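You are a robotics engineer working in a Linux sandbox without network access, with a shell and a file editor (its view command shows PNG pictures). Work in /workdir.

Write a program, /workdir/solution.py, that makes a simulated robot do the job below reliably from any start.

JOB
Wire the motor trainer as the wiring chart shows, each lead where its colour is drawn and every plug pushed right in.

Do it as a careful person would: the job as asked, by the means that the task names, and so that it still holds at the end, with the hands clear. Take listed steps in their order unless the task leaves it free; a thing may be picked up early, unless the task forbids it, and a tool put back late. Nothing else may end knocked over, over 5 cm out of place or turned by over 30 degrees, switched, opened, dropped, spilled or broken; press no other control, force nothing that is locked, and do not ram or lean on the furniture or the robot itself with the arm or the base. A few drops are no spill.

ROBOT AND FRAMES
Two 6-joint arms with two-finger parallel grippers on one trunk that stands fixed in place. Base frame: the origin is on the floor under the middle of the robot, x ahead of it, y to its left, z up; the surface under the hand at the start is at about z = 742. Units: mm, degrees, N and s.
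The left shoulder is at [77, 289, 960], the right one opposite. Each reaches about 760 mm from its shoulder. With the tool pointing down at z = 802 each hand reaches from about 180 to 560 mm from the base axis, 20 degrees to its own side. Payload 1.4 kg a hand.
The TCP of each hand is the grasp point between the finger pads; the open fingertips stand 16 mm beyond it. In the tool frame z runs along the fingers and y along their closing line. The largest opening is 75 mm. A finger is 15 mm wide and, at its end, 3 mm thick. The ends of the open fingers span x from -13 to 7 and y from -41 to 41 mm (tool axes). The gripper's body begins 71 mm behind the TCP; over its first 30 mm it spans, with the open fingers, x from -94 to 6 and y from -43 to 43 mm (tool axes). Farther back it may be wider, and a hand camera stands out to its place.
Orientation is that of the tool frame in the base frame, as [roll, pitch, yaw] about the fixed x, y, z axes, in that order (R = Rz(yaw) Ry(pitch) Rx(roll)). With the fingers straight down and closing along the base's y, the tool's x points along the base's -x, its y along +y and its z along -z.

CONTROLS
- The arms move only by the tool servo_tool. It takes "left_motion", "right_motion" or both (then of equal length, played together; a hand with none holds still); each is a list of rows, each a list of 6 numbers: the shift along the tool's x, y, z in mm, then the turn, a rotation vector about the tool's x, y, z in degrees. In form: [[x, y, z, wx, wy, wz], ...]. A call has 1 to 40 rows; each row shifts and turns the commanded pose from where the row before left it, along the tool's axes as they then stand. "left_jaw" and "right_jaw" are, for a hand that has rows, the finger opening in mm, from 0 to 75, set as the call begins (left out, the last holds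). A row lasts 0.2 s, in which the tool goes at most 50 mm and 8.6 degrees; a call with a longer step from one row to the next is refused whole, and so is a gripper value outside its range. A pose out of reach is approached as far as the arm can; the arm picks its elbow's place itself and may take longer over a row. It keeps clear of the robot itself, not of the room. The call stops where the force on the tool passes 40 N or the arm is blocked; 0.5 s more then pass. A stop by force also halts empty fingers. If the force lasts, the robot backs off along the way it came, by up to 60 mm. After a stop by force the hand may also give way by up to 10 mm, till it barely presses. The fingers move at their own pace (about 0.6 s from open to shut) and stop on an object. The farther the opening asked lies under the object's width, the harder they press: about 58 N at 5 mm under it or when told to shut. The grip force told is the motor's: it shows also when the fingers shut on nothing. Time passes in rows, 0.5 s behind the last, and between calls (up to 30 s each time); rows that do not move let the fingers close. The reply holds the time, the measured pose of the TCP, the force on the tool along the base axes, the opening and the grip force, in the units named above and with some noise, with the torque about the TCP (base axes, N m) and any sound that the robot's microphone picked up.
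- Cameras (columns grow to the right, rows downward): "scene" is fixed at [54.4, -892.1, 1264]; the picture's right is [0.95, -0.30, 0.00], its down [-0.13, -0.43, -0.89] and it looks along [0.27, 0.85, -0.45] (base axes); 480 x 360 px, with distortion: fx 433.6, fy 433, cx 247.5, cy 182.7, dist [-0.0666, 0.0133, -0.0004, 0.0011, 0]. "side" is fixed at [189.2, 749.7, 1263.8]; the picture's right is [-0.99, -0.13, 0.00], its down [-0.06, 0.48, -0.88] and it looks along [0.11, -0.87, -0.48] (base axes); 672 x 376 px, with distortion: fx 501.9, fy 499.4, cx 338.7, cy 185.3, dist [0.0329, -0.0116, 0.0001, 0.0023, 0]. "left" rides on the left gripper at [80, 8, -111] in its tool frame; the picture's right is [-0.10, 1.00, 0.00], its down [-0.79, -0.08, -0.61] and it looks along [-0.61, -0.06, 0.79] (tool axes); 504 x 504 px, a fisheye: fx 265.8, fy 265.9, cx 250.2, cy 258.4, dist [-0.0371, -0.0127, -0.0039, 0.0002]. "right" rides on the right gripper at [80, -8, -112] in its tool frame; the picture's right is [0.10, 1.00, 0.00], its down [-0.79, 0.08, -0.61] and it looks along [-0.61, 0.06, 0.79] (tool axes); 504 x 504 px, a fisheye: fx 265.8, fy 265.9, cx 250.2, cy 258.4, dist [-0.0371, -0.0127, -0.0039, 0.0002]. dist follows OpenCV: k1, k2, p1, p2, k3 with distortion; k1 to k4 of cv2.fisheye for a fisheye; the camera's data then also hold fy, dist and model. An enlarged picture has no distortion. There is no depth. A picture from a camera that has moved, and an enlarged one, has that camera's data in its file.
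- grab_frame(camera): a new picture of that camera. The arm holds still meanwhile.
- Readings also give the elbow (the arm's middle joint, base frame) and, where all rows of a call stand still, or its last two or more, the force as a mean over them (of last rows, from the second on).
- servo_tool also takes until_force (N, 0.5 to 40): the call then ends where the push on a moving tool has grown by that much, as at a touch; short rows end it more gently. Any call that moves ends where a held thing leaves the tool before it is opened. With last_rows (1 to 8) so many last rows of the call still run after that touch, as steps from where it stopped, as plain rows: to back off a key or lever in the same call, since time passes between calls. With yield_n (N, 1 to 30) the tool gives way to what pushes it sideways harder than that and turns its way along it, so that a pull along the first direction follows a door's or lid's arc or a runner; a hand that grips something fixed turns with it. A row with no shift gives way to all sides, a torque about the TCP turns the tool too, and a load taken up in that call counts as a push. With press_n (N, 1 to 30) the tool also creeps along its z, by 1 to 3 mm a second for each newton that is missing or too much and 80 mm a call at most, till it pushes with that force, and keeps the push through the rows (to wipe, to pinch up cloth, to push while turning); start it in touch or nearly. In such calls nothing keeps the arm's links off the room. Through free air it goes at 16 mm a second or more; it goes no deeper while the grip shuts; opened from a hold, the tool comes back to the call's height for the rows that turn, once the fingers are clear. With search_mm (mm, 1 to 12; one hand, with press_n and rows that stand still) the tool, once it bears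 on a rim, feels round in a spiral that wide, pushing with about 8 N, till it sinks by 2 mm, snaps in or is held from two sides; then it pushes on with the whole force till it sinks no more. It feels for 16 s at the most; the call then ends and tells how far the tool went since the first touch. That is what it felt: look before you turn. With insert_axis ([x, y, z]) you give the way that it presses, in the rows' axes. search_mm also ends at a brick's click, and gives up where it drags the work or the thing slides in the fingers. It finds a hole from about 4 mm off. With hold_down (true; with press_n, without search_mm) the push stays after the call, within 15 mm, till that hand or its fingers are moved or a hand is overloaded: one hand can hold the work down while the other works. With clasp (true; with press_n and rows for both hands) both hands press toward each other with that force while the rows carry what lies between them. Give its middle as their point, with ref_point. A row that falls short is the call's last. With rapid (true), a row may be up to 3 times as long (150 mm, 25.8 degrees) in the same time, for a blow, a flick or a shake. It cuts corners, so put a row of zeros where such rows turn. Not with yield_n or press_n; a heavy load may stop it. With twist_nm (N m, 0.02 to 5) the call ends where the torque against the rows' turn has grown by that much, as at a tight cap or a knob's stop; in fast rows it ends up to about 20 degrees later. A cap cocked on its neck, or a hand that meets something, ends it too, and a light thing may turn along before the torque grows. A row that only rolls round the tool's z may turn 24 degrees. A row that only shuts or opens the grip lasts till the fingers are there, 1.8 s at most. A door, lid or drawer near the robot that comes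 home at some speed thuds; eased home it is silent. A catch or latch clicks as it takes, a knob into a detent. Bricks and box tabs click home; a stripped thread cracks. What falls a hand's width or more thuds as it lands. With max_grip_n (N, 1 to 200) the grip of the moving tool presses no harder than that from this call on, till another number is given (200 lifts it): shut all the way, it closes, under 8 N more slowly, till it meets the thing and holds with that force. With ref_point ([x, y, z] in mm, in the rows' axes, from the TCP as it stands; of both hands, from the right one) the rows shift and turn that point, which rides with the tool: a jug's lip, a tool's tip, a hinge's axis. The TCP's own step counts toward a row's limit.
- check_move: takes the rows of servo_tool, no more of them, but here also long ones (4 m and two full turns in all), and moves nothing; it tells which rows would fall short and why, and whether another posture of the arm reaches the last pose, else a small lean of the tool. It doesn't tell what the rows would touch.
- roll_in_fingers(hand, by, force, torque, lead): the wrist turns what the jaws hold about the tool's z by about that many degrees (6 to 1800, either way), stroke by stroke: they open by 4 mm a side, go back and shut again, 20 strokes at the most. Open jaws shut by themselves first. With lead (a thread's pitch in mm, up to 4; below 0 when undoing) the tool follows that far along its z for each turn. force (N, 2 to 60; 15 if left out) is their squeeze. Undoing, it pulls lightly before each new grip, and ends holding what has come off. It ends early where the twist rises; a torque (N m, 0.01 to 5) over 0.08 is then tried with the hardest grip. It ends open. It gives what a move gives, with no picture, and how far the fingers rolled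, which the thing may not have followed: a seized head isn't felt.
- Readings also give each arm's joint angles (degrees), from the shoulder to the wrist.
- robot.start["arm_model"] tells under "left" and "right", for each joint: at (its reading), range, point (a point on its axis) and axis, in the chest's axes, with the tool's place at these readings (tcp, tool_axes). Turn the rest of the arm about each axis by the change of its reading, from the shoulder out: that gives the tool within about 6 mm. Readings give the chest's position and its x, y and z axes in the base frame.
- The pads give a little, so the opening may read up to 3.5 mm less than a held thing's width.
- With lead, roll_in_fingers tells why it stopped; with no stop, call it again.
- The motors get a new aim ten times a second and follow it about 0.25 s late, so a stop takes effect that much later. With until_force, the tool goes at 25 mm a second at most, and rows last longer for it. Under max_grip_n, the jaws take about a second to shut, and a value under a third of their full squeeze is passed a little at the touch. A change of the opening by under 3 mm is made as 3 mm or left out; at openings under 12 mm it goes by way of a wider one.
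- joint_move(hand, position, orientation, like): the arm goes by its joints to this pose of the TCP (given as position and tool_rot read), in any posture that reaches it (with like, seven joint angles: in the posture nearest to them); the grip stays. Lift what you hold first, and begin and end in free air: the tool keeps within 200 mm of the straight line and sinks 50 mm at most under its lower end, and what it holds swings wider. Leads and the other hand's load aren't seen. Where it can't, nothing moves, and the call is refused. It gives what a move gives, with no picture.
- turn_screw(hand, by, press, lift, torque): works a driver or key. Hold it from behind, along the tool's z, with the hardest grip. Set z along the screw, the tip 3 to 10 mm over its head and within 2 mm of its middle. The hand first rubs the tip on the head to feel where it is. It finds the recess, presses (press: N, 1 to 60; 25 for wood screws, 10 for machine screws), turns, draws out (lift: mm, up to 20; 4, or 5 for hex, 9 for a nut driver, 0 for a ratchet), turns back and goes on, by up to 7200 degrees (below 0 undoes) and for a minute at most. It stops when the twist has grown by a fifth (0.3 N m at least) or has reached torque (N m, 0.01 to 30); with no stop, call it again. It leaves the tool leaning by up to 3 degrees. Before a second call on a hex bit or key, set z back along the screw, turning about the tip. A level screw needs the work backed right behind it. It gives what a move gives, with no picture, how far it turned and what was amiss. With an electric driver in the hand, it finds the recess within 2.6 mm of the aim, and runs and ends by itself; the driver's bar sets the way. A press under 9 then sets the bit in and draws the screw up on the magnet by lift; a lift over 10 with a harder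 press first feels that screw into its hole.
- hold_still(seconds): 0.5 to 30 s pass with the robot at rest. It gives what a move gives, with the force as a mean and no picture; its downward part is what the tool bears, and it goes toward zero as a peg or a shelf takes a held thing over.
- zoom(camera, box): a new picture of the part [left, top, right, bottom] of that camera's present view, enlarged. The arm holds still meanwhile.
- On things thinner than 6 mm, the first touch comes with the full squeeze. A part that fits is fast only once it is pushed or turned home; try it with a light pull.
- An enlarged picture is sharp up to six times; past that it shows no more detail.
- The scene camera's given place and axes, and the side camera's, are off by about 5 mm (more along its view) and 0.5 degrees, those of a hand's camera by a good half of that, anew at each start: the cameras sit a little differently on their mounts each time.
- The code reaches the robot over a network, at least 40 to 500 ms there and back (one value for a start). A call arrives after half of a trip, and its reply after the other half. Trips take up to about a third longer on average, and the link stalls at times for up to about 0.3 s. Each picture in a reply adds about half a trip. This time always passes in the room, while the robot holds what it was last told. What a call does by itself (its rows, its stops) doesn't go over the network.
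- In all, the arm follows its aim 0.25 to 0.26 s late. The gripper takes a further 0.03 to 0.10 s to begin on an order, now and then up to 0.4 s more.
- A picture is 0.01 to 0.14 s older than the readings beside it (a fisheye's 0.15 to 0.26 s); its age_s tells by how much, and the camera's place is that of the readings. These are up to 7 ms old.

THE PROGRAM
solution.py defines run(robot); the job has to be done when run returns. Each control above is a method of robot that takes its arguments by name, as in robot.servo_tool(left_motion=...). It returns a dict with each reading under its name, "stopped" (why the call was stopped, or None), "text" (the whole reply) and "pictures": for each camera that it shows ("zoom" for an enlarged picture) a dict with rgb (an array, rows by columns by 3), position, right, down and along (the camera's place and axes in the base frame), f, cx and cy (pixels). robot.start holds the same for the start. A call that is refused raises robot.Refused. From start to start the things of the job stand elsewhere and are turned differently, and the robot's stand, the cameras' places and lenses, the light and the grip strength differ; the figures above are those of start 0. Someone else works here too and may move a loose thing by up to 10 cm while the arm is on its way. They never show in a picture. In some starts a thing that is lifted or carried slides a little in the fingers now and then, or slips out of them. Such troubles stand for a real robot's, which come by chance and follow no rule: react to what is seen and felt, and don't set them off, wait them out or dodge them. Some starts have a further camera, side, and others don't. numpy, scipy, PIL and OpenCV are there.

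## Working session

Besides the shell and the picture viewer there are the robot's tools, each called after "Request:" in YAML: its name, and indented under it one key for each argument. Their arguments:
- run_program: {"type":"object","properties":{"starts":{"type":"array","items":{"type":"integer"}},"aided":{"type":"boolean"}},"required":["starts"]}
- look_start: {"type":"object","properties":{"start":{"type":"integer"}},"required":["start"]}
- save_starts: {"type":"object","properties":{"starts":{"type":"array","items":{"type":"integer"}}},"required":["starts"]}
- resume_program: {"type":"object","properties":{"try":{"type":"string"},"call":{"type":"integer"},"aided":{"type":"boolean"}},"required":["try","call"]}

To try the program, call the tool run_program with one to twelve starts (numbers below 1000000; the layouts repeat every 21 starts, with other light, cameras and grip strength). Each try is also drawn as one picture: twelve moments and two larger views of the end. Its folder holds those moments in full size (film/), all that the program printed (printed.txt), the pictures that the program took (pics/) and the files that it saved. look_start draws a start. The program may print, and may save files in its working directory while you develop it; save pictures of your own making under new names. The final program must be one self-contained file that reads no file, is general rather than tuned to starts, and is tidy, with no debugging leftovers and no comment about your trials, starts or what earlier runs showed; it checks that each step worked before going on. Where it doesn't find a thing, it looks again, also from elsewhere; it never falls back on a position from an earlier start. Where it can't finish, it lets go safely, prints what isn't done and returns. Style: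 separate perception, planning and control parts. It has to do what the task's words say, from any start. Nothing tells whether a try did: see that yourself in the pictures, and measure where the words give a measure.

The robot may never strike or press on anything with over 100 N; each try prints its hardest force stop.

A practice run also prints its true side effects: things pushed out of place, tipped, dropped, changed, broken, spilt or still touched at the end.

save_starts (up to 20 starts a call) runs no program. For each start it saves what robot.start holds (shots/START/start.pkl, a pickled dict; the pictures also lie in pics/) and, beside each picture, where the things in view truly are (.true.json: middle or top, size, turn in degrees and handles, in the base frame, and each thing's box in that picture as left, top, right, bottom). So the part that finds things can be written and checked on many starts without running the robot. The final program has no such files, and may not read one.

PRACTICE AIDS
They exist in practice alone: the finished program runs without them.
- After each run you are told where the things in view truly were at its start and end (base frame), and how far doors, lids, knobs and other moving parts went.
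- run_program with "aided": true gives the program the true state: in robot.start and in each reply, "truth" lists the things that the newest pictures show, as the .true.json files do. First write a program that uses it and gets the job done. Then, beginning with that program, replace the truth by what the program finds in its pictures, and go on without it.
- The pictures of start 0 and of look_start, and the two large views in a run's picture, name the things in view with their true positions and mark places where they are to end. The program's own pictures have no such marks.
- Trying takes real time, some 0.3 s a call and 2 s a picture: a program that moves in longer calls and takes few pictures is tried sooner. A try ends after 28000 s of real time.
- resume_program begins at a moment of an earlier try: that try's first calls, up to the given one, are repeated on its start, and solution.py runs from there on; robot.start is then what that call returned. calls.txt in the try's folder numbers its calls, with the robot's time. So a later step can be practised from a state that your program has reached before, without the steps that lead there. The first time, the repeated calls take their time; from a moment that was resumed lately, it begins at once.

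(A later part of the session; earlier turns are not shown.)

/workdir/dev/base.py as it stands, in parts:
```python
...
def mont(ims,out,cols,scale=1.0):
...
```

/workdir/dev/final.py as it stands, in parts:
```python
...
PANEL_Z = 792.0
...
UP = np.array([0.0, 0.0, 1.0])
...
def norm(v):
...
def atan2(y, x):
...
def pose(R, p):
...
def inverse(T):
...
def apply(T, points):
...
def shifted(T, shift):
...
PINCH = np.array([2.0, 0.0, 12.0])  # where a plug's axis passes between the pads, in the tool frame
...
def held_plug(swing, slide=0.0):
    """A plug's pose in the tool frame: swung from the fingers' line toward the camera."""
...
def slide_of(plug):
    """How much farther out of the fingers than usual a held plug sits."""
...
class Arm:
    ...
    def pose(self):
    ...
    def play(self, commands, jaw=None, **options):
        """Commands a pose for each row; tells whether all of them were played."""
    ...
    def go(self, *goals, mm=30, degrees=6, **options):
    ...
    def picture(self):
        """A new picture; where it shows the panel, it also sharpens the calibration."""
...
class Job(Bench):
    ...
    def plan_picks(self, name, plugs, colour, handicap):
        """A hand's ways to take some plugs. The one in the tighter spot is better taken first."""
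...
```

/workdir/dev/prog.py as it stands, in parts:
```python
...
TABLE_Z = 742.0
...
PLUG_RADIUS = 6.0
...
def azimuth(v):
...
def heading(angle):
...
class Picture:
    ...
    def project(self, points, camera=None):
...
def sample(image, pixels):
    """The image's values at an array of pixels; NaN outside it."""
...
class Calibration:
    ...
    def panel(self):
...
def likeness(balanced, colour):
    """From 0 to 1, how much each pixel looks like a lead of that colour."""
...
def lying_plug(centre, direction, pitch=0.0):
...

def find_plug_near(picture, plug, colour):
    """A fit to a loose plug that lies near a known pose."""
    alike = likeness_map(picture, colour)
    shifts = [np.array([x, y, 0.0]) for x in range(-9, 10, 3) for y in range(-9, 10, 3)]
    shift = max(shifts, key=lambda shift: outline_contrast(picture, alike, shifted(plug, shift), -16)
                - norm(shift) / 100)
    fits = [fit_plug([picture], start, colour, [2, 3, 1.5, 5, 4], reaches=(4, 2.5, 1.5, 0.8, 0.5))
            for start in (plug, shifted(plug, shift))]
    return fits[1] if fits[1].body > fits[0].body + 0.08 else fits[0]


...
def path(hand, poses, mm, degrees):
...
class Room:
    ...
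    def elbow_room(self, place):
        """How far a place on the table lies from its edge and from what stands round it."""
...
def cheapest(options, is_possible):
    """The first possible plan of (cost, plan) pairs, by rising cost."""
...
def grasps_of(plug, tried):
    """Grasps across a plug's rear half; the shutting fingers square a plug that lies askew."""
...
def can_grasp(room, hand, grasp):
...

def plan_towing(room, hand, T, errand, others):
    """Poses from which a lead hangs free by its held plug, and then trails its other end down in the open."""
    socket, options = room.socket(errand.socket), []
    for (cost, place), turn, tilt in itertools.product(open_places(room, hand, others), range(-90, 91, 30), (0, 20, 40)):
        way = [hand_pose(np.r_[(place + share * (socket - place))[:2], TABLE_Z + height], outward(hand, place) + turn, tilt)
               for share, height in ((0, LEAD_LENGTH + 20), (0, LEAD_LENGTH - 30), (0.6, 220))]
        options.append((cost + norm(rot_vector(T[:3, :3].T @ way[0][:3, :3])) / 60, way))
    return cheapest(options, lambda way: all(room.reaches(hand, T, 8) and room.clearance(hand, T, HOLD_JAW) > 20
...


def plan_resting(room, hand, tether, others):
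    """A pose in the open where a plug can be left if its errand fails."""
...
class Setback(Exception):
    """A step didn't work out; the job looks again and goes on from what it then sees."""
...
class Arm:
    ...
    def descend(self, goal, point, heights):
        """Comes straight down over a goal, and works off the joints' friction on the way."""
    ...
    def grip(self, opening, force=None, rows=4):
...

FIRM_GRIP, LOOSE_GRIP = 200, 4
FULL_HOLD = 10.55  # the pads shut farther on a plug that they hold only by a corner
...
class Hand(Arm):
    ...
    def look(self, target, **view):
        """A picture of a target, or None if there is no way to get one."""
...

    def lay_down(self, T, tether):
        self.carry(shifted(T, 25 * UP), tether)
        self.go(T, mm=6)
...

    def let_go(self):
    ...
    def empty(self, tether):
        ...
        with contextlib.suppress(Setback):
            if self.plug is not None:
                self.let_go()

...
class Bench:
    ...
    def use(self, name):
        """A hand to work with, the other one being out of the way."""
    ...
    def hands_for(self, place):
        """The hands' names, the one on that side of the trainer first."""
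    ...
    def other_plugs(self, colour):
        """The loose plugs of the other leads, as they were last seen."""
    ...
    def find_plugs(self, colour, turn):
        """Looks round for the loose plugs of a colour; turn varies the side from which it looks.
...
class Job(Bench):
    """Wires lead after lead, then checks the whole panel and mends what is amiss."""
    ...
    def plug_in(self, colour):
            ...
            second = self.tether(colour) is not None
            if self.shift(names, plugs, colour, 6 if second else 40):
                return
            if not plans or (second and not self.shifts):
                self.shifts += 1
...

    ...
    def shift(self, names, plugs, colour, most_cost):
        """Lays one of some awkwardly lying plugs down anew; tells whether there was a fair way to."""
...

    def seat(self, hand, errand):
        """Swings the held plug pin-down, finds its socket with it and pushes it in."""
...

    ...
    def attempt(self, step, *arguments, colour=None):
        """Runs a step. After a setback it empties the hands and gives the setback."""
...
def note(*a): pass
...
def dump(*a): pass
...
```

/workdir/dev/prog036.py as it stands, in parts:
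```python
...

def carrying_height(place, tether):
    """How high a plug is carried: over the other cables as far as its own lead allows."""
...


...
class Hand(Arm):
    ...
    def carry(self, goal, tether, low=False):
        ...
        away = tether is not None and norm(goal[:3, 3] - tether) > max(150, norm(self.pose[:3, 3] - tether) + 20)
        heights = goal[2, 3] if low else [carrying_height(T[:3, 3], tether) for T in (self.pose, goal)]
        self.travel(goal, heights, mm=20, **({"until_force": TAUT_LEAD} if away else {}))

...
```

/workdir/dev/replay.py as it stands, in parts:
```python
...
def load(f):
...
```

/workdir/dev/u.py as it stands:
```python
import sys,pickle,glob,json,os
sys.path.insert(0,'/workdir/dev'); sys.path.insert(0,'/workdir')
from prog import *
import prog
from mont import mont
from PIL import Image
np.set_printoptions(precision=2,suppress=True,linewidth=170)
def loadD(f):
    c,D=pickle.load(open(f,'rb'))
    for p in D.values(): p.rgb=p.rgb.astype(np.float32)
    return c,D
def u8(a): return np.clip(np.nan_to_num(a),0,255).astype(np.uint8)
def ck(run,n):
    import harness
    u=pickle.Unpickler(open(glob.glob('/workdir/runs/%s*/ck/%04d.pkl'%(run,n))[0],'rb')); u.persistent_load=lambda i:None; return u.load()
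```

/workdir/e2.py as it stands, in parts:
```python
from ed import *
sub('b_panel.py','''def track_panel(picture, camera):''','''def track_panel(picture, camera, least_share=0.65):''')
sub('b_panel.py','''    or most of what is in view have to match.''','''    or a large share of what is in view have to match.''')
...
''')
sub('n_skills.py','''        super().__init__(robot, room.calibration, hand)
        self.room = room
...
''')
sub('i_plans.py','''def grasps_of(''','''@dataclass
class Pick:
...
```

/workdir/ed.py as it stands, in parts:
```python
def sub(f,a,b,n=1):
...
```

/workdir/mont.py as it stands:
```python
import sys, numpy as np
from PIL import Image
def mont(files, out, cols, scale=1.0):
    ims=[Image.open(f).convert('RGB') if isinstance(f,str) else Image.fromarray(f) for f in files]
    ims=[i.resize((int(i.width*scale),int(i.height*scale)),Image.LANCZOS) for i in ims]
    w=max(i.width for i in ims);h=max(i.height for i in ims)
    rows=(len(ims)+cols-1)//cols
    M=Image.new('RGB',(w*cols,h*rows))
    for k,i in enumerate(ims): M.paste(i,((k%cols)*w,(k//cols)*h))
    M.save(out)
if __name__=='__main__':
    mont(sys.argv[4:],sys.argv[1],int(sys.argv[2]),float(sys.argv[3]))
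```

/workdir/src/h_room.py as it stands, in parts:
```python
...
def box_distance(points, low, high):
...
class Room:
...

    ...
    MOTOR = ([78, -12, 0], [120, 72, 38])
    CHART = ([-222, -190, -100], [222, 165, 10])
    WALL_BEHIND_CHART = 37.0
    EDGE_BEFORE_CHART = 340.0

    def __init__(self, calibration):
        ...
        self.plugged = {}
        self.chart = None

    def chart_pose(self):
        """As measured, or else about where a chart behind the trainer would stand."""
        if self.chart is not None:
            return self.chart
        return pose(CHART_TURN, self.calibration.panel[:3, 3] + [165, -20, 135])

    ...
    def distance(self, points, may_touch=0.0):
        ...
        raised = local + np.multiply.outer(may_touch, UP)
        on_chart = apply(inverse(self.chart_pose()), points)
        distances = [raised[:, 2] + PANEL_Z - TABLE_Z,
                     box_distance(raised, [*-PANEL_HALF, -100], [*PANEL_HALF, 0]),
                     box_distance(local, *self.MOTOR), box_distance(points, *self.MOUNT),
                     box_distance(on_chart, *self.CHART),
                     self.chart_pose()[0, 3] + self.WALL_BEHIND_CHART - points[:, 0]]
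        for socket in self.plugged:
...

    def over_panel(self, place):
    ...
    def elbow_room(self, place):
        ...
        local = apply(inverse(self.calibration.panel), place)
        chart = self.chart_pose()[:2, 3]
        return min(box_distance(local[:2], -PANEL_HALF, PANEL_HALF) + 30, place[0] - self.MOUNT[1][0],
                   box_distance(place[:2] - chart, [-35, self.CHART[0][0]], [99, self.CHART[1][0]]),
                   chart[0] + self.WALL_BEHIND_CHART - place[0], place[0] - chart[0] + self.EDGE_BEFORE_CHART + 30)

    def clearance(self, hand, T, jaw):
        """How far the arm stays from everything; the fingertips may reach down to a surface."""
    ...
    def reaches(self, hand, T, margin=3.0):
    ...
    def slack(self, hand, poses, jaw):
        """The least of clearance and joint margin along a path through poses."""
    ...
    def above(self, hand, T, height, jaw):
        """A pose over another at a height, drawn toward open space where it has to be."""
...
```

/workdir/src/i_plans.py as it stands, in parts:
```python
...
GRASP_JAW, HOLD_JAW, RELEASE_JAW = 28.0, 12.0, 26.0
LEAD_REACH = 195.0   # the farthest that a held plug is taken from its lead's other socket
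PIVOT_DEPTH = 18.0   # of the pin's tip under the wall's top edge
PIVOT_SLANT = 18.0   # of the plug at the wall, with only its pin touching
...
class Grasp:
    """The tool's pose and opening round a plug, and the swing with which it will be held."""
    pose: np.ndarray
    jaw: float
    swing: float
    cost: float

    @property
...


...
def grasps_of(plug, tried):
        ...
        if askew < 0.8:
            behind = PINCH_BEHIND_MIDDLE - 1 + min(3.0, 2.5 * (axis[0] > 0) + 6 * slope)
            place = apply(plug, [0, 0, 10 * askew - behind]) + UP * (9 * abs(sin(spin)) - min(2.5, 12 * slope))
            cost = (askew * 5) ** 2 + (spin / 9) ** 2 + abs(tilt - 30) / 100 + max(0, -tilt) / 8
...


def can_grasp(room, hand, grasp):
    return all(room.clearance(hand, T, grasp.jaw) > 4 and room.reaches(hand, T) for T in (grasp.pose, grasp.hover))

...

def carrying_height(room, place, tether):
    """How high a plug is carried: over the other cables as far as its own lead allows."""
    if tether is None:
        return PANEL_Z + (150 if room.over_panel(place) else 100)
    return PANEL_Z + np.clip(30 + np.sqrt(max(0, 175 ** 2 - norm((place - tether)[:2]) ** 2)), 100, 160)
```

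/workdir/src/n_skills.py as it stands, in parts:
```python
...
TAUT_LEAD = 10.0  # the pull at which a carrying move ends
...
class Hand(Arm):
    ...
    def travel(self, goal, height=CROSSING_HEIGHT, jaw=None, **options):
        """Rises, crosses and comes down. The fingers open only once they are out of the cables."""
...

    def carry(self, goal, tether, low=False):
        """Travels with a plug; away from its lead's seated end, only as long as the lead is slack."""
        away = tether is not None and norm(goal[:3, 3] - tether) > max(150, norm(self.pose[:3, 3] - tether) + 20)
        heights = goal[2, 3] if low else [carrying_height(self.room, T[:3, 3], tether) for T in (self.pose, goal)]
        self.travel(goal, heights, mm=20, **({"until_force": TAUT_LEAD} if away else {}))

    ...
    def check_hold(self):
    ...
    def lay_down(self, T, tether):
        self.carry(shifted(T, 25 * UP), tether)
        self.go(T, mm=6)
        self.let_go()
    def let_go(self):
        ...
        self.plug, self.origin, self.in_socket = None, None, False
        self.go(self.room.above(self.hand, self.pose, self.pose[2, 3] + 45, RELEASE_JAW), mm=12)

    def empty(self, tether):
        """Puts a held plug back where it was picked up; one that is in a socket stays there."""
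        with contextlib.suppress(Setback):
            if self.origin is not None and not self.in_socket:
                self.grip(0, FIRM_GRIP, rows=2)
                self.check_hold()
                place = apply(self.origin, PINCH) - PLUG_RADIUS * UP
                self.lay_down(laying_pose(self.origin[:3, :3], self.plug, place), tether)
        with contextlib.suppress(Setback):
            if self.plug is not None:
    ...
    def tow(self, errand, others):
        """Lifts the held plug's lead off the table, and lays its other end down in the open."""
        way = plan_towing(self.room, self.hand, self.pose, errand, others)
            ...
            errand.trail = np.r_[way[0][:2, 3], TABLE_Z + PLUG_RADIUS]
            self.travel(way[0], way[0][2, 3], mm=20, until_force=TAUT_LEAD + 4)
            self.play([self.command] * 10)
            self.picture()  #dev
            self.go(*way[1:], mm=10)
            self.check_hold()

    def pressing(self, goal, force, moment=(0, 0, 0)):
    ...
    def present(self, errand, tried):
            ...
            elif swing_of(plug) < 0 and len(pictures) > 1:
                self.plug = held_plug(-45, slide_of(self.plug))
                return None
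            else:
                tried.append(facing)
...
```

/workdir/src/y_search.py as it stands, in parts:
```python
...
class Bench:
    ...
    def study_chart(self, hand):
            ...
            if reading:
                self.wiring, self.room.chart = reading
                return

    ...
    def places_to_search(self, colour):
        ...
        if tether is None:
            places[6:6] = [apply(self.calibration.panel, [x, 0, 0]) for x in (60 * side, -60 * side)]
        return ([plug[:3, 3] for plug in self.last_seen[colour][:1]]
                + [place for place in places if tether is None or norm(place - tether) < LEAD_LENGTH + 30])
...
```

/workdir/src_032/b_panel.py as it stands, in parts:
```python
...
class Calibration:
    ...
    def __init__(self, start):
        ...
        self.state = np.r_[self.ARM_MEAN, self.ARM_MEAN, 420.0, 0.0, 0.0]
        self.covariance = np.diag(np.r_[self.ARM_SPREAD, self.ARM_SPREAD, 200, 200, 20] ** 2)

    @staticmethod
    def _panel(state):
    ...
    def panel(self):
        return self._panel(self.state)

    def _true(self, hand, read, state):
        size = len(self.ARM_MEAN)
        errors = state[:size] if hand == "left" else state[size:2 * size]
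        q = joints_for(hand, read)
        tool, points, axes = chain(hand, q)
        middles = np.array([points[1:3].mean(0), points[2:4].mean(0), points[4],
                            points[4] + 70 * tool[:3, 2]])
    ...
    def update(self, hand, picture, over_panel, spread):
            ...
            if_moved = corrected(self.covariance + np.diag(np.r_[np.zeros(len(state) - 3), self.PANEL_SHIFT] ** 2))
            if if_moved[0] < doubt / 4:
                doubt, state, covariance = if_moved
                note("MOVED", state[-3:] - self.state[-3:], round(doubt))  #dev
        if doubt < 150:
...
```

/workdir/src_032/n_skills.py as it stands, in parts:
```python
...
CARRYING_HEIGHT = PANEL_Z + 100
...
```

View /workdir/v/a.png

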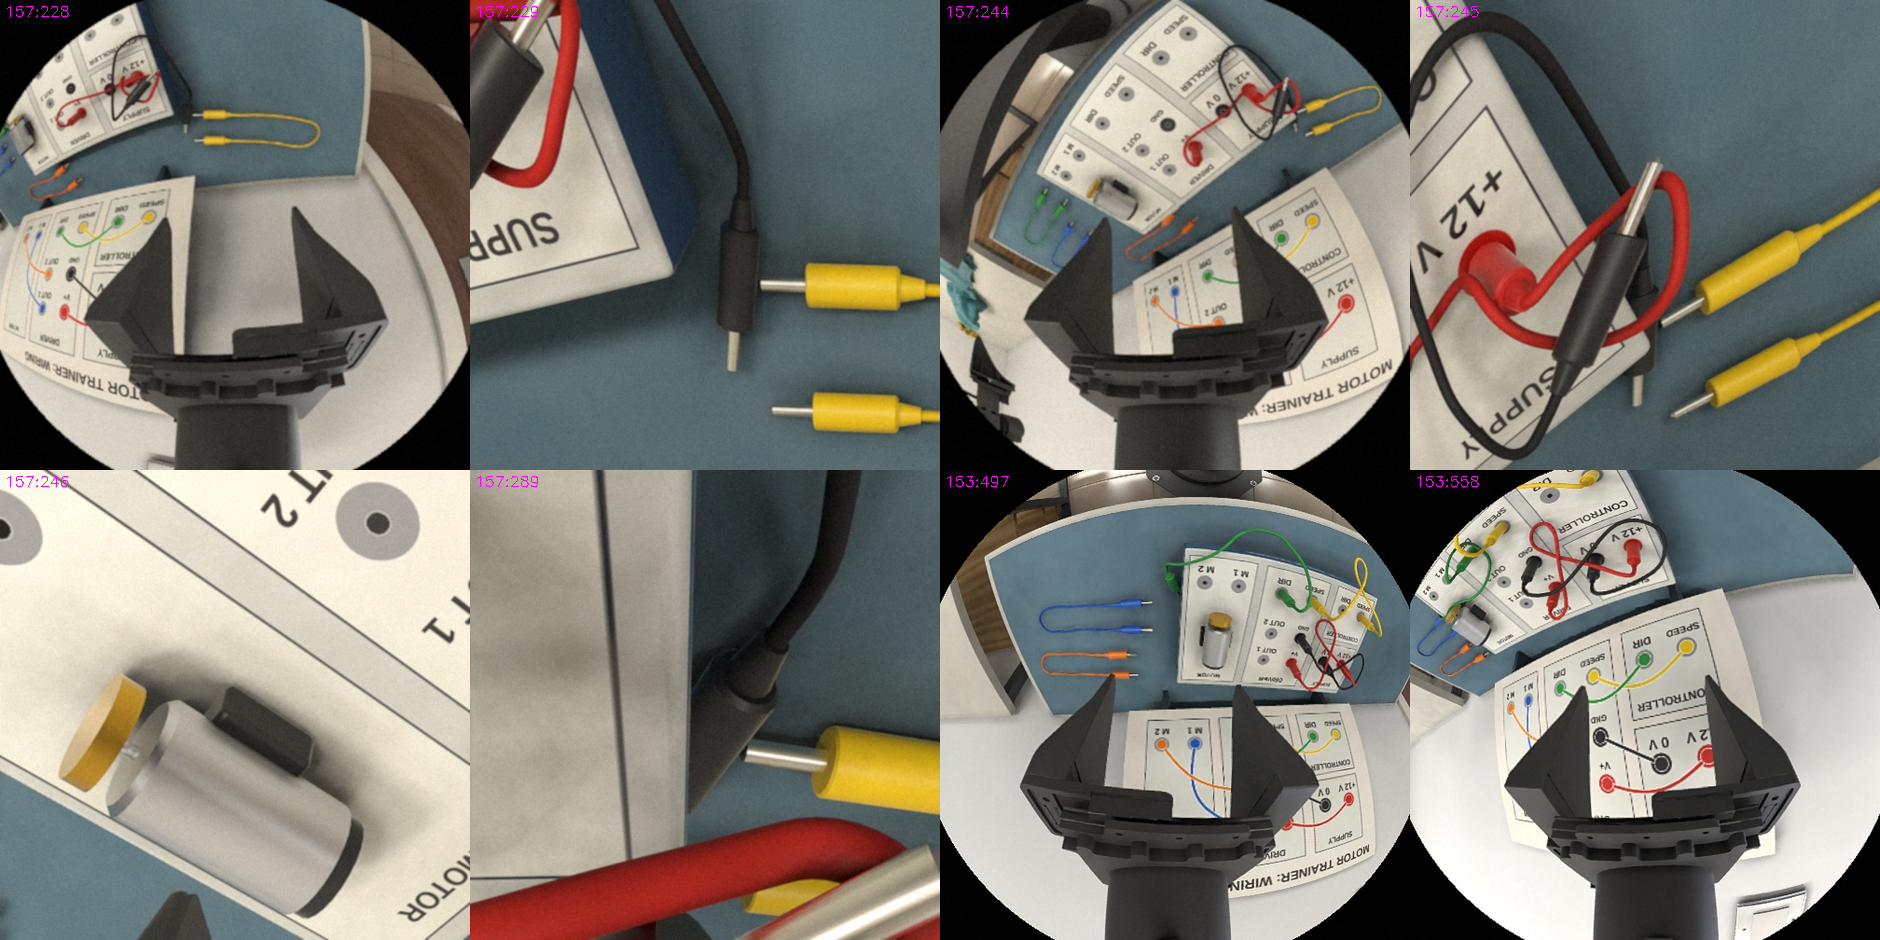

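```bash
cd /workdir && rm hq; sed -n '/^def grasps_of/,/^def can_grasp/p' dev/prog036.py; python3 dev/t53.py 036 2>/dev/null | tail -12;  python3 dev/t53.py 038 2>/dev/null | tail -12; grep -c UNPLUG runs/038_start*/log.txt | cut -d: -f2 | tr '\n' ' '
```

```text
def grasps_of(plug, tried):
    """Grasps across a plug's rear half; the shutting fingers square a plug that lies askew."""
    tried = [T for T in tried if norm(T[:3, 3] - plug[:3, 3]) < 35]
    for turn, tilt, spin in itertools.product(np.arange(0, 360, 7.5), range(42, -25, -6), range(-21, 22, 7)):
        R = rot_z(azimuth(plug[:3, 2]) + turn) @ rot_x(spin) @ rot_y(180 - tilt)
        axis = plug[:3, 2] @ R
        askew = abs(axis[1])
        if askew < 0.8:
            behind = PINCH_BEHIND_MIDDLE - 1 + min(3.0, 2.5 * (axis[0] > 0) + 4 * max(0, -plug[2, 2] - 0.2))
            place = apply(plug, [0, 0, 10 * askew - behind]) + UP * 9 * abs(sin(spin))
            cost = (askew * 5) ** 2 + (spin / 9) ** 2 + abs(tilt - 30) / 100 + max(0, -tilt) / 8
            cost += sum(max(0, 4 - 8 * np.linalg.norm(R - T[:3, :3])) for T in tried)
            for narrower in (0, 7):
                yield Grasp(pose(R, place - R @ PINCH), GRASP_JAW - narrower + 22 * askew,
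                            atan2(axis[0], axis[2]), cost + narrower / 3)


def can_grasp(room, hand, grasp):
036 157
 fwd p<12  n 73 lost 1 miss 0 gap [10.8 10.8] pinx [-4.9 -2.9 -0.8] pinz [-12.7  -9.4  -5.6] hvx [-2.7  0.4  2.4] z 750.0
 fwd 12-30 n 41 lost 8 miss 3 gap [10.5 10.8] pinx [-6.1 -3.7 -1.2] pinz [-13.3 -10.1  -1.8] hvx [0.  2.4 3.7] z 756.0
 fwd>30    n 12 lost 4 miss 4 gap [10.8 10.9] pinx [-5.7 -3.9 -1.3] pinz [-9.2 -6.5 -2. ] hvx [-1.1  0.4  2.5] z 764.0
 back<12   n 15 lost 3 miss 1 gap [10.8 10.8] pinx [-1.6  1.   2.7] pinz [-10.5  -9.6  -6.9] hvx [-2.1 -0.8 -0. ] z 750.0
 back>12   n 16 lost 3 miss 3 gap [10.8 10.9] pinx [-0.7  2.4  6.5] pinz [-9.2 -6.9 -2.6] hvx [-2.1 -0.1  2.7] z 755.5
038 162
 fwd p<12  n 90 lost 7 miss 5 gap [10.8 11.1] pinx [-4.8 -2.8 -0.8] pinz [-12.2  -8.9  -6.4] hvx [-1.8  0.2  2.8] z 750.0
 fwd 12-30 n 25 lost 0 miss 2 gap [10.7 11.2] pinx [-4.8 -2.2  0. ] pinz [-13.5  -6.   -0.2] hvx [-1.5  1.5  3.5] z 756.0
 fwd>30    n 20 lost 4 miss 3 gap [10.8 11.2] pinx [-7.5 -3.5 -1. ] pinz [-7.4 -4.5  1.1] hvx [-1.4  0.4  2.4] z 768.0
 back<12   n 17 lost 1 miss 0 gap [10.8 10.9] pinx [-0.9  1.4  4.3] pinz [-12.1  -8.1  -6.8] hvx [-2.4 -1.  -0.1] z 750.0
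 back>12   n 10 lost 1 miss 1 gap [10.7 11.2] pinx [-0.3  2.4  5. ] pinz [-8.8 -6.2 -3.6] hvx [-1.4  1.4  2.7] z 762.0
0 0 0 0 1 0 0 0 0 0 0 1 
```

```bash
cd /workdir && cat > e1.py <<'E'
from ed import *
# chart anchored to the trainer's first place
sub('b_panel.py','''        self.covariance = np.diag(np.r_[self.ARM_SPREAD, self.ARM_SPREAD, 200, 200, 20] ** 2)
''','''        self.covariance = np.diag(np.r_[self.ARM_SPREAD, self.ARM_SPREAD, 200, 200, 20] ** 2)
        self.unmoved = np.eye(4)  # the panel's first place in its present frame
''')
sub('b_panel.py','''        return self._panel(self.state)

''','''        return self._panel(self.state)

    @property
    def bench(self):
        """A frame that is fixed to the table: the panel's, before the trainer was ever moved."""
        return self.panel @ self.unmoved

''')
sub('b_panel.py','''            if if_moved[0] < doubt / 4:
                doubt, state, covariance = if_moved
''','''            if if_moved[0] < min(doubt / 4, 150):
                doubt, state, covariance = if_moved
                self.unmoved = inverse(self._panel(state)) @ self.bench
''')
sub('h_room.py','''    CHART = ([-222, -190, -100], [222, 165, 10])
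''','''    CHART = ([-216, -138, -100], [216, 165, 9])
    CHART_FEET = ([-150, -190, -100], [150, 0, 3])
''')
sub('h_room.py','''        self.chart = None

    def chart_pose(self):
        """As measured, or else about where a chart behind the trainer would stand."""
        if self.chart is not None:
            return self.chart
''','''        self.chart = None  # its pose in the bench's frame

    def chart_pose(self):
        """As measured, or else about where a chart behind the trainer would stand."""
        if self.chart is not None:
            return self.calibration.bench @ self.chart
''')
sub('h_room.py','''        on_chart = apply(inverse(self.chart_pose()), points)
''','''        chart = self.chart_pose()
        on_chart = apply(inverse(chart), points)
''')
sub('h_room.py','''                     box_distance(on_chart, *self.CHART),
                     self.chart_pose()[0, 3] + self.WALL_BEHIND_CHART - points[:, 0]]''','''                     box_distance(on_chart, *self.CHART), box_distance(on_chart, *self.CHART_FEET),
                     chart[0, 3] + self.WALL_BEHIND_CHART - points[:, 0]]''')
sub('y_search.py','''                self.wiring, self.room.chart = reading
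''','''                self.wiring, chart = reading
                self.room.chart = inverse(self.calibration.bench) @ chart
''')
# grasps
sub('i_plans.py','''    """The tool's pose and opening round a plug, and the swing with which it will be held."""
    pose: np.ndarray
    jaw: float
    swing: float
    cost: float
''','''    """The tool's pose and opening round a plug, the swing with which it will be held, and the room it asks for."""
    pose: np.ndarray
    jaw: float
    swing: float
    margin: float
    cost: float
''')
sub('i_plans.py','''2.5 * (axis[0] > 0) + 6 * slope)''','''2.5 * (axis[0] > 0) + 4 * max(0.0, slope - 0.1))''')
sub('i_plans.py','''min(2.5, 12 * slope))''','''min(2.0, 12 * slope))''')
sub('i_plans.py','''            for narrower in (0, 7):
                yield Grasp(pose(R, place - R @ PINCH), GRASP_JAW - narrower + 22 * askew,
                            atan2(axis[0], axis[2]), cost + narrower / 3)
''','''            for narrower, margin, risk in ((0, 4.0, 0), (7, 4.0, 2.3), (7, 0.5, 9)):
                yield Grasp(pose(R, place - R @ PINCH), GRASP_JAW - narrower + 22 * askew,
                            atan2(axis[0], axis[2]), margin, cost + risk)
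''')
sub('i_plans.py','''    return all(room.clearance(hand, T, grasp.jaw) > 4 and room.reaches(hand, T) for T in (grasp.pose, grasp.hover))''',
'''    return all(room.clearance(hand, T, grasp.jaw) > grasp.margin and room.reaches(hand, T)
               for T in (grasp.pose, grasp.hover))''')
sub('i_plans.py','''        return PANEL_Z + (150 if room.over_panel(place) else 100)
    return PANEL_Z + np.clip(30 + np.sqrt(max(0, 175 ** 2 - norm((place - tether)[:2]) ** 2)), 100, 160)''',
'''        return CARRYING_HEIGHT
    return CARRYING_HEIGHT + np.clip(np.sqrt(max(0, 168 ** 2 - norm((place - tether)[:2]) ** 2)) - 70, 0, 55)''')
sub('i_plans.py','''def carrying_height(room, place, tether):''','''def carrying_height(place, tether):''')
sub('i_plans.py','''PIVOT_DEPTH = 18.0''','''CARRYING_HEIGHT = PANEL_Z + 100  # any higher, and a lead's loose end is dragged up against the trainer
PIVOT_DEPTH = 18.0''')
sub('n_skills.py','''[carrying_height(self.room, T[:3, 3], tether) for T in (self.pose, goal)]''','''[carrying_height(T[:3, 3], tether) for T in (self.pose, goal)]''')
# release straight up
sub('n_skills.py','''        self.go(self.room.above(self.hand, self.pose, self.pose[2, 3] + 45, RELEASE_JAW), mm=12)''','''        self.go(shifted(self.pose, 45 * UP), mm=12)''')
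# tow
sub('n_skills.py','''        """Lifts the held plug's lead off the table, and lays its other end down in the open."""''',
'''        """Lifts the held plug's lead off the table and lays its other end down in the open, unless it snags."""''')
sub('n_skills.py','''            self.travel(way[0], way[0][2, 3], mm=20, until_force=TAUT_LEAD + 4)
            self.play([self.command] * 10)
            self.picture()  #dev
            self.go(*way[1:], mm=10)
            self.check_hold()
''','''            with contextlib.suppress(Setback):
                self.travel(way[0], (CARRYING_HEIGHT, way[0][2, 3]), mm=20, until_force=TAUT_LEAD + 2)
                self.play([self.command] * 10)
                self.go(*way[1:], mm=10)
            self.picture()  #dev
            self.check_hold()
''')
sub('n_skills.py','''    def carry(self, goal, tether, low=False):
        """Travels with a plug; away from its lead's seated end, only as long as the lead is slack."""
        away = tether is not None and norm(goal[:3, 3] - tether) > max(150, norm(self.pose[:3, 3] - tether) + 20)
''','''    def carry(self, goal, tether, low=False, wary=False):
        """Travels with a plug; if wary or bound away from its lead's seated end, only while the lead is slack."""
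        if tether is not None:
            wary |= norm(goal[:3, 3] - tether) > max(150, norm(self.pose[:3, 3] - tether) + 20)
''')
sub('n_skills.py','''{"until_force": TAUT_LEAD} if away else {}''','''{"until_force": TAUT_LEAD} if wary else {}''')
sub('n_skills.py','''        self.carry(shifted(T, 25 * UP), tether)
        self.go(T, mm=6)''','''        self.carry(shifted(T, 25 * UP), tether, wary=True)
        self.go(T, mm=6)''')
# flat plug
sub('n_skills.py','''                self.plug = held_plug(-45, slide_of(self.plug))
                return None
''','''                break
''')
# panel-level search
sub('y_search.py','''        if tether is None:
            places[6:6] = [apply(self.calibration.panel, [x, 0, 0]) for x in (60 * side, -60 * side)]
''','''        places[6:6] = [apply(self.calibration.panel, [x, 0, 0]) for x in (60 * side, -60 * side)]
''')
E
PYTHONPATH=/workdir python3 e1.py && python3 build.py && cat > dev/t77.py <<'E'
from u import *
import time
for run,n,colour,name,dy in (('038_start156',270,'yellow','left',-22),('038_start156',270,'yellow','left',0),('038_start157',919,'orange','right',0)):
    job=ck(run,n); room=job.room; job.calibration.unmoved=np.eye(4); room.chart=inverse(job.calibration.bench)@shifted(room.chart,[0,dy,0]); job.grasps=[]
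    t=time.time()
    for p in job.plan_picks(name,job.last_seen[colour],colour,0): print(run,dy,p.plug[:3,3],round(p.grasp.cost,1),round(p.grasp.swing),p.grasp.margin,round(p.grasp.jaw))
    print(time.time()-t)
E
cd dev && python3 t77.py
```

```text
038_start156 -22 [650.6 116.8 751.6] 5.4 -52 4.0 34
038_start156 -22 [690.1 112.9 753.9] 13.6 70 4.0 34
1.208432674407959
038_start156 0 [650.6 116.8 751.6] 11.2 69 4.0 36
2.241710901260376
038_start157 0 [471.4 -58.5 751.3] 11.8 91 4.0 24
2.233443260192871
```

```bash
cd /workdir && sed -n 1,75p src/d_plugs.py; sed -n 44,80p src/a_geometry.py | grep -A3 "def heading"; grep -n -A8 "^def sample" src/b_panel.py src/a_geometry.py; grep -n -A12 "^def likeness_map" src/d_plugs.py
```

```text
# ---------------------------------------------------------------------------------------------
# Perception: plugs. A plug's frame lies in the middle of its body, with z toward the pin's tip.
# ---------------------------------------------------------------------------------------------

TIP = np.array([0.0, 0.0, 31.0])
BODY_PROFILE = np.array([(15, 5.6), (14.5, 6.08), (-14, 6.08), (-15, 5.05)])  # z, radius
PIN_PROFILE = np.array([(31, 1.0), (30, 2.0), (15, 2.0)])
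RING = np.array([heading(a) for a in np.arange(0, 360, 7.5)])

# Shares of red, green and blue once the grey sockets are balanced to neutral.
PLUG_TINTS = {"red": (0.62, 0.20, 0.18), "black": (0.34, 0.335, 0.325), "yellow": (0.48, 0.40, 0.12),
              "green": (0.23, 0.50, 0.27), "blue": (0.18, 0.29, 0.53), "orange": (0.56, 0.305, 0.135)}
GREY_SOCKETS = [2, 3, 5, 7, 8, 9, 10, 11]


def socket_grey(picture, camera):
    """The colours that a picture shows on the grey sockets."""
    spots = np.array([SOCKETS[s] + 6 * heading(a) for s in GREY_SOCKETS for a in range(0, 360, 45)])
    pixels = picture.project(spots, camera)
    return sample(picture.rgb, pixels)[picture.shows(pixels) & clear_of_fingers(apply(inverse(camera), spots))]


def likeness(balanced, colour):
    """From 0 to 1, how much each pixel looks like a lead of that colour."""
    balanced = np.nan_to_num(balanced)
    light = balanced.sum(-1)
    if colour == "black":
        off = norm(balanced - light[..., None] * PLUG_TINTS[colour])
        return np.clip((0.078 - off) / 0.038, 0, 1) * np.clip((1.9 - light) / 0.4, 0, 1)
    off = norm(balanced / (light[..., None] + 0.01) - PLUG_TINTS[colour])
    alike = np.clip((0.12 - off) / 0.06, 0, 1) * np.clip((light - 0.5) / 0.3, 0, 1)
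    for other, tint in PLUG_TINTS.items():
        if other != colour:
            alike *= off < norm(balanced / (light[..., None] + 0.01) - tint) + 0.01
    return alike


def lying_plug(centre, direction, pitch=0.0):
    return pose(rot_z(direction) @ rot_y(90 + pitch), centre)


def pitch_of(plug): return np.degrees(np.arcsin(-plug[2, 2]))  #dev
def plug_along(centre, axis):
    return lying_plug(centre, azimuth(axis), atan2(-axis[2], norm(axis[:2])))


def plug_templates():
    """For each direction of the pin, weights for maps of thick colour, colour and glint."""
    cells = plane_grid(34, 34, 1.0)
    for direction in np.arange(0, 360, 7.5):
        along, across = cells @ heading(direction), np.abs(cells @ heading(direction + 90))

        def zone(back, front, inner, outer):
            inside = (along >= back) & (along <= front) & (across >= inner) & (across <= outer)
            return np.float32(inside / inside.sum())

        body = zone(-15, 14, 0, 5) - 0.7 * zone(-14, 14, 10, 15) - 0.5 * zone(-32, -23, 0, 9)
        ends = 0.25 * zone(-28, -17, 0, 1.5) - 0.5 * zone(18, 29, 0, 7)
        yield direction, np.dstack([body, ends, 0.3 * zone(18, 28, 0, 1.5)]) / 1.2


PLUG_TEMPLATES = list(plug_templates())


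def find_lying_plugs(picture, colour, around, reach, hidden):
    """Plugs that lie on the level of a point, best first, each with a score of up to about 1.

    hidden lists the corners of convex things that are not to be searched.
    """
    grid = plane_grid(reach, reach, 1.0) + around
    pixels = picture.project(grid)
    usable = np.uint8(picture.shows(pixels) & clear_of_fingers(apply(inverse(picture.pose), grid)))
    eye = picture.pose[:3, 3]
def heading(angle):
    return np.array([cos(angle), sin(angle), 0.0])


src/b_panel.py:55:def sample(image, pixels):
src/b_panel.py-56-    """The image's values at an array of pixels; NaN outside it."""
src/b_panel.py-57-    pixels = np.asarray(pixels, np.float32)
src/b_panel.py-58-    grid = pixels if pixels.ndim == 3 else pixels.reshape(1, -1, 2)
src/b_panel.py-59-    values = cv2.remap(image, grid, None, cv2.INTER_LINEAR, borderValue=[np.nan] * 4)
src/b_panel.py-60-    return values.reshape(pixels.shape[:-1] + image.shape[2:])
src/b_panel.py-61-
src/b_panel.py-62-
src/b_panel.py-63-def plane_grid(half_x, half_y, step):
200:def likeness_map(picture, colour):
201-    alike = likeness(cv2.GaussianBlur(picture.rgb, (0, 0), 1.0) / picture.neutral, colour)
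202-    return cv2.GaussianBlur(np.float32(alike), (0, 0), 3.0)
203-
204-
205-def presence(picture, plug, colour):
206-    """How much of a plug's body shows its colour."""
207-    spots = [[x, y, z] for x, y in 2.5 * RING[::12, :2] for z in range(-10, 11, 4)]
208-    return likeness(sample(picture.rgb, picture.project(apply(plug, spots))) / picture.neutral, colour).mean()
209-
210-
211-def cable_at_tip(picture, plug, colour):
212-    """How much more of the lead's colour shows where the pin should be than behind the plug."""
```

```bash
cd /workdir && cat > e2.py <<'E'
from ed import *
sub('d_plugs.py','''def find_plug_near(''','''def trace_cable(picture, plug, colour):
    """Follows a lying plug's cable over the table; gives the poses of plugs that would lie along it."""
    alike = np.float32(likeness(picture.rgb / picture.neutral, colour))
    place, way, poses = np.r_[apply(plug, [0, 0, -28])[:2], TABLE_Z + 4], azimuth(-plug[:3, 2]), []
    for _ in range(24):
        ways = way + np.arange(-40, 41, 4)
        rays = place + np.arange(3, 16)[:, None, None] * np.array([heading(way) for way in ways])
        scores = np.nan_to_num(sample(alike, picture.project(rays))).mean(0)
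        if scores.max() < 0.3:
            break
        way = np.average(ways, weights=np.maximum(0, scores - 0.7 * scores.max()))
        place = place + 7 * heading(way)
        poses.append(lying_plug(np.r_[place[:2], TABLE_Z + PLUG_RADIUS], way + 180))
    return poses[3:-1:2]


def find_plug_near(''')
sub('i_plans.py','''def plan_towing(''','''def plan_cable_grasp(room, hand, stretches, tried):
    """A grasp square across one of some stretches of a lying cable."""
    return cheapest([(grasp.cost - min(room.elbow_room(stretch[:3, 3]), 110) / 30, grasp)
                     for stretch in stretches for grasp in grasps_of(stretch, tried) if grasp.cost < 9],
                    lambda grasp: can_grasp(room, hand, grasp))


def plan_towing(''')
sub('n_skills.py','''    def lay_down(self''','''    def drag_cable(self, grasp, T):
        """Pinches a lying cable, and sets it down at another pose with its plugs trailing."""
        self.travel(grasp.hover, jaw=grasp.jaw)
        self.descend(grasp.pose, PINCH, (16, 8, 3, -2, -3))
        self.grip(0, CABLE_GRIP, rows=8)
        self.go(shifted(grasp.pose, 35 * UP), mm=12)
        note("  cable", self.gap, self.squeeze)  #dev
        if self.gap < 0.5:
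            raise Setback("the cable isn't between the fingers")
        self.lay_down(T, None)

    def lay_down(self''')
sub('n_skills.py','''FIRM_GRIP, LOOSE_GRIP = 200, 4''','''FIRM_GRIP, CABLE_GRIP, LOOSE_GRIP = 200, 15, 4''')
sub('n_skills.py','''            if self.plug is not None:
                self.let_go()''','''            if self.gap < RELEASE_JAW - 5:
                self.let_go()''')
sub('z_job.py','''            if self.shift(names, plugs, colour, 6 if second else 40):
                return
''','''            if self.shift(names, plugs, colour, 6 if second else 14) or (not second and self.drag(names[0], plugs, colour)):
                return
''')
sub('z_job.py','''    def seat(self''','''    def drag(self, name, plugs, colour):
        """Draws a lead into the open by its cable; tells whether there was a way to."""
        hand = self.use(name)
        picture = hand.look(apply(plugs[0], [0, 0, -60]))
        stretches = [stretch for plug in plugs if picture for stretch in trace_cable(picture, plug, colour)]
        dump("cable", picture, stretches)  #dev
        grasp = plan_cable_grasp(self.room, name, stretches, self.grasps)
        T = plan_resting(self.room, name, None, self.other_plugs(colour))
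        if grasp is None or T is None:
            return False
        note("DRAG", grasp.pose[:3, 3], grasp.swing, grasp.cost, "to", T[:3, 3])  #dev
        self.grasps.append(grasp.pose)
        hand.drag_cable(grasp, T)
        self.last_seen[colour] = [T]
        return True

    def seat(self''')
E
PYTHONPATH=/workdir python3 e2.py && python3 build.py && cat > solution.py <<'E'
import sys; sys.path.insert(0,'/workdir/dev'); import harness
import prog
from prog import *
def run(robot):
    def wire(self):
        p=self.calibration.panel[:2,3]
        colours={490:['yellow','black'],337:['orange','blue']}.get(min((490,337),key=lambda x:abs(x-p[0])))
        for colour in colours:
            plugs=self.find_plugs(colour,0); prog.note('before',[p[:3,3] for p in plugs])
            self.attempt(self.drag,self.hands_for(plugs[0][:3,3])[0],plugs,colour)
            plugs=self.find_plugs(colour,0); prog.note('after',[(p[:3,3],azimuth(p[:3,2])) for p in plugs])
        self.attempt(self.plug_in,colours[0],colour=colours[0])
    Job.wire=wire
    harness.go(robot)
E
```

```text
(no output)
```

Request:
run_program:
  starts: [156,157]

```text
start 156: the program ran to its end; ended at 248 s after 132 calls; force stops 0; side effects: none; picture: runs/039_start156/film.png
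truly, at the start (base frame, mm): red patch lead middle [462.0, 220.0, 745.0]; red plug middle [427.0, 129.0, 748.0], turned -8.0 degrees; red plug middle [468.0, 123.0, 748.0], turned -8.0 degrees; black patch lead middle [541.0, 231.0, 745.0]; black plug middle [508.0, 140.0, 748.0], turned -6.0 degrees; black plug middle [550.0, 135.0, 748.0], turned 169.0 degrees; yellow patch lead middle [684.0, 214.0, 745.0]; yellow plug middle [653.0, 122.0, 748.0], turned -4.0 degrees; yellow plug middle [695.0, 118.0, 748.0], turned -4.0 degrees; green patch lead middle [459.0, -378.0, 745.0]; green plug middle [397.0, -303.0, 748.0], turned -157.0 degrees; green plug middle [435.0, -284.0, 748.0], turned 29.0 degrees; blue patch lead middle [540.0, -423.0, 746.0]; blue plug middle [519.0, -327.0, 748.0], turned 0.0 degrees; blue plug middle [561.0, -329.0, 748.0], turned -1.0 degrees; orange patch lead middle [580.0, -384.0, 745.0]
truly, at the end (base frame, mm): red patch lead middle [462.0, 220.0, 745.0]; red plug middle [427.0, 129.0, 748.0], turned 171.0 degrees; red plug middle [468.0, 123.0, 748.0], turned -9.0 degrees; black patch lead middle [465.0, 213.0, 750.0]; black plug middle [543.0, 181.0, 749.0], turned -82.0 degrees; black plug middle [528.0, 140.0, 748.0], turned -139.0 degrees; yellow patch lead middle [391.0, 118.0, 834.0]; yellow plug middle [431.0, 32.0, 803.0], turned -6.0 degrees; yellow plug middle [434.0, 233.0, 762.0], turned 86.0 degrees; green patch lead middle [459.0, -378.0, 745.0]; green plug middle [397.0, -303.0, 748.0], turned -157.0 degrees; green plug middle [435.0, -284.0, 748.0], turned 29.0 degrees; blue patch lead middle [540.0, -423.0, 746.0]; blue plug middle [519.0, -327.0, 748.0], turned 0.0 degrees; blue plug middle [561.0,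 -329.0, 748.0], turned -1.0 degrees; orange patch lead middle [580.0, -384.0, 745.0]
Not done: the red plug is not in +12 V
Not done: the red plug is not in V+
Not done: the black plug is not in 0 V
Not done: the black plug is not in GND
Not done: the yellow plug is not in driver SPEED
Not done: the green plug is not in controller DIR
Not done: the green plug is not in driver DIR
Not done: the blue plug is not in OUT 1
Not done: the blue plug is not in M 1
Not done: the orange plug is not in OUT 2
Not done: the orange plug is not in M 2

start 157: the program ran to its end; ended at 193 s after 106 calls; force stops 0; side effects: none; picture: runs/039_start157/film.png
truly, at the start (base frame, mm): red patch lead middle [323.0, 354.0, 746.0]; red plug middle [270.0, 272.0, 748.0], turned 160.0 degrees; red plug middle [303.0, 263.0, 748.0], turned 156.0 degrees; black patch lead middle [372.0, 319.0, 746.0]; black plug middle [358.0, 225.0, 748.0], turned 3.0 degrees; black plug middle [399.0, 225.0, 748.0], turned 3.0 degrees; yellow patch lead middle [491.0, 323.0, 745.0]; yellow plug middle [453.0, 234.0, 748.0], turned -9.0 degrees; yellow plug middle [494.0, 227.0, 748.0], turned -9.0 degrees; green patch lead middle [304.0, -280.0, 745.0]; green plug middle [278.0, -187.0, 748.0], turned -178.0 degrees; green plug middle [320.0, -185.0, 748.0], turned 4.0 degrees; blue patch lead middle [392.0, -315.0, 745.0]; blue plug middle [358.0, -224.0, 748.0], turned 8.0 degrees; blue plug middle [399.0, -219.0, 748.0], turned -173.0 degrees; orange patch lead middle [506.0, -150.0, 745.0]
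truly, at the end (base frame, mm): red patch lead middle [323.0, 354.0, 746.0]; red plug middle [270.0, 272.0, 748.0], turned 160.0 degrees; red plug middle [303.0, 263.0, 748.0], turned 156.0 degrees; black patch lead middle [372.0, 319.0, 746.0]; black plug middle [358.0, 225.0, 748.0], turned 3.0 degrees; black plug middle [399.0, 225.0, 748.0], turned 3.0 degrees; yellow patch lead middle [491.0, 323.0, 745.0]; yellow plug middle [453.0, 234.0, 748.0], turned -9.0 degrees; yellow plug middle [494.0, 227.0, 748.0], turned -9.0 degrees; green patch lead middle [304.0, -280.0, 745.0]; green plug middle [278.0, -187.0, 748.0], turned -178.0 degrees; green plug middle [320.0, -185.0, 748.0], turned 4.0 degrees; blue patch lead middle [390.0, -314.0, 745.0]; blue plug middle [359.0, -222.0, 748.0], turned -176.0 degrees; blue plug middle [399.0, -219.0, 748.0], turned 8.0 degrees; orange patch lead middle [312.0, -159.0, 813.0]
Not done: the red plug is not in +12 V
Not done: the red plug is not in V+
Not done: the black plug is not in 0 V
Not done: the black plug is not in GND
Not done: the yellow plug is not in controller SPEED
Not done: the yellow plug is not in driver SPEED
Not done: the green plug is not in controller DIR
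Not done: the green plug is not in driver DIR
Not done: the blue plug is not in OUT 1
Not done: the blue plug is not in M 1
Not done: the orange plug is not in OUT 2
```

```bash
cd /workdir && for s in 156 157; do ./lg 039_start$s 24 | grep -E "before|after|DRAG|cable|SETB|STOP|grasp|SEATED|TOW|Error|Trace" | sed -E 's/[()]//g' | cut -c1-140; done; cat > dev/t78.py <<'E'
from u import *
ims=[]
for f in sorted(glob.glob('/workdir/runs/039*/fits/d*_cable.pkl')):
    d=pickle.load(open(f,'rb')); p=d['pic']; im=cv2.resize(p.rgb,None,fx=2,fy=2,interpolation=cv2.INTER_CUBIC)
    for s in d['a'][0]: cv2.circle(im,tuple(np.int32(p.project(s[:3,3]-2*UP)*2+0.5)),2,(255,0,255),-1)
    ims.append(im[:600,150:900])
mont(ims,'/workdir/v/a.png',2)
E
cd dev; python3 t78.py
```

```text
 32 before [[689. , 116.1, 749.7]]
 34 DRAG [668. 266. 759.4] -60.0 0.0 to [474.8 201.4 759.4]
 42 cable 2.2 23.7
 43 STOP left stopped in row 5 left hand: the force on the tool changed by as much as was asked; the commanded pose now lies on the row's li
 43 SETBACK the arm met something on its way
 50 after [[629.6, 155.2, 749.4], -99.88276547324357, [679.1, 135.7, 749.8], -97.63386874145802]
 54 before [[508. , 138.6, 748. ], [550.3, 132.2, 747.4]]
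 56 DRAG [515.5 205.4 759.4] -60.0 0.0 to [474.4 201.7 759.4]
 64 cable 1.2 35.9
 73 after [[538.9, 172.3, 746.5], -6.237517834450822, [524.8, 133.3, 746.3], -48.68164989019145]
 77 grasp left [628.7 153.6 751. ] jaw 31.35 swing -42.61 cost 2.25 facing -83.39
 87 TOW [-290. -30. 330.] [448.8 198.8 1122. ]
 131 SEATED yellow 2 snap True rise 0.42 True []
 31 before [[511.3, -49.8, 748.9], [471. , -61.6, 749.2]]
 33 DRAG [482.2 -199.9 758.3] -48.0 0.12 to [363.2 -263. 759.4]
 41 cable 2.1 17.6
 49 after [[372. , -143.8, 752.3], 63.04667745365454]
 57 before [[398.4, -216.5, 751.4], [357.4, -221.8, 757.7]]
 63 after [[357.8, -220.2, 749.9], 94.84313552035886]
 67 grasp right [373. -143.2 750.5] jaw 28.0 swing -44.7 cost 1.12 facing 63.54
 105 SEATED orange 11 snap True rise 1.16 True []
```

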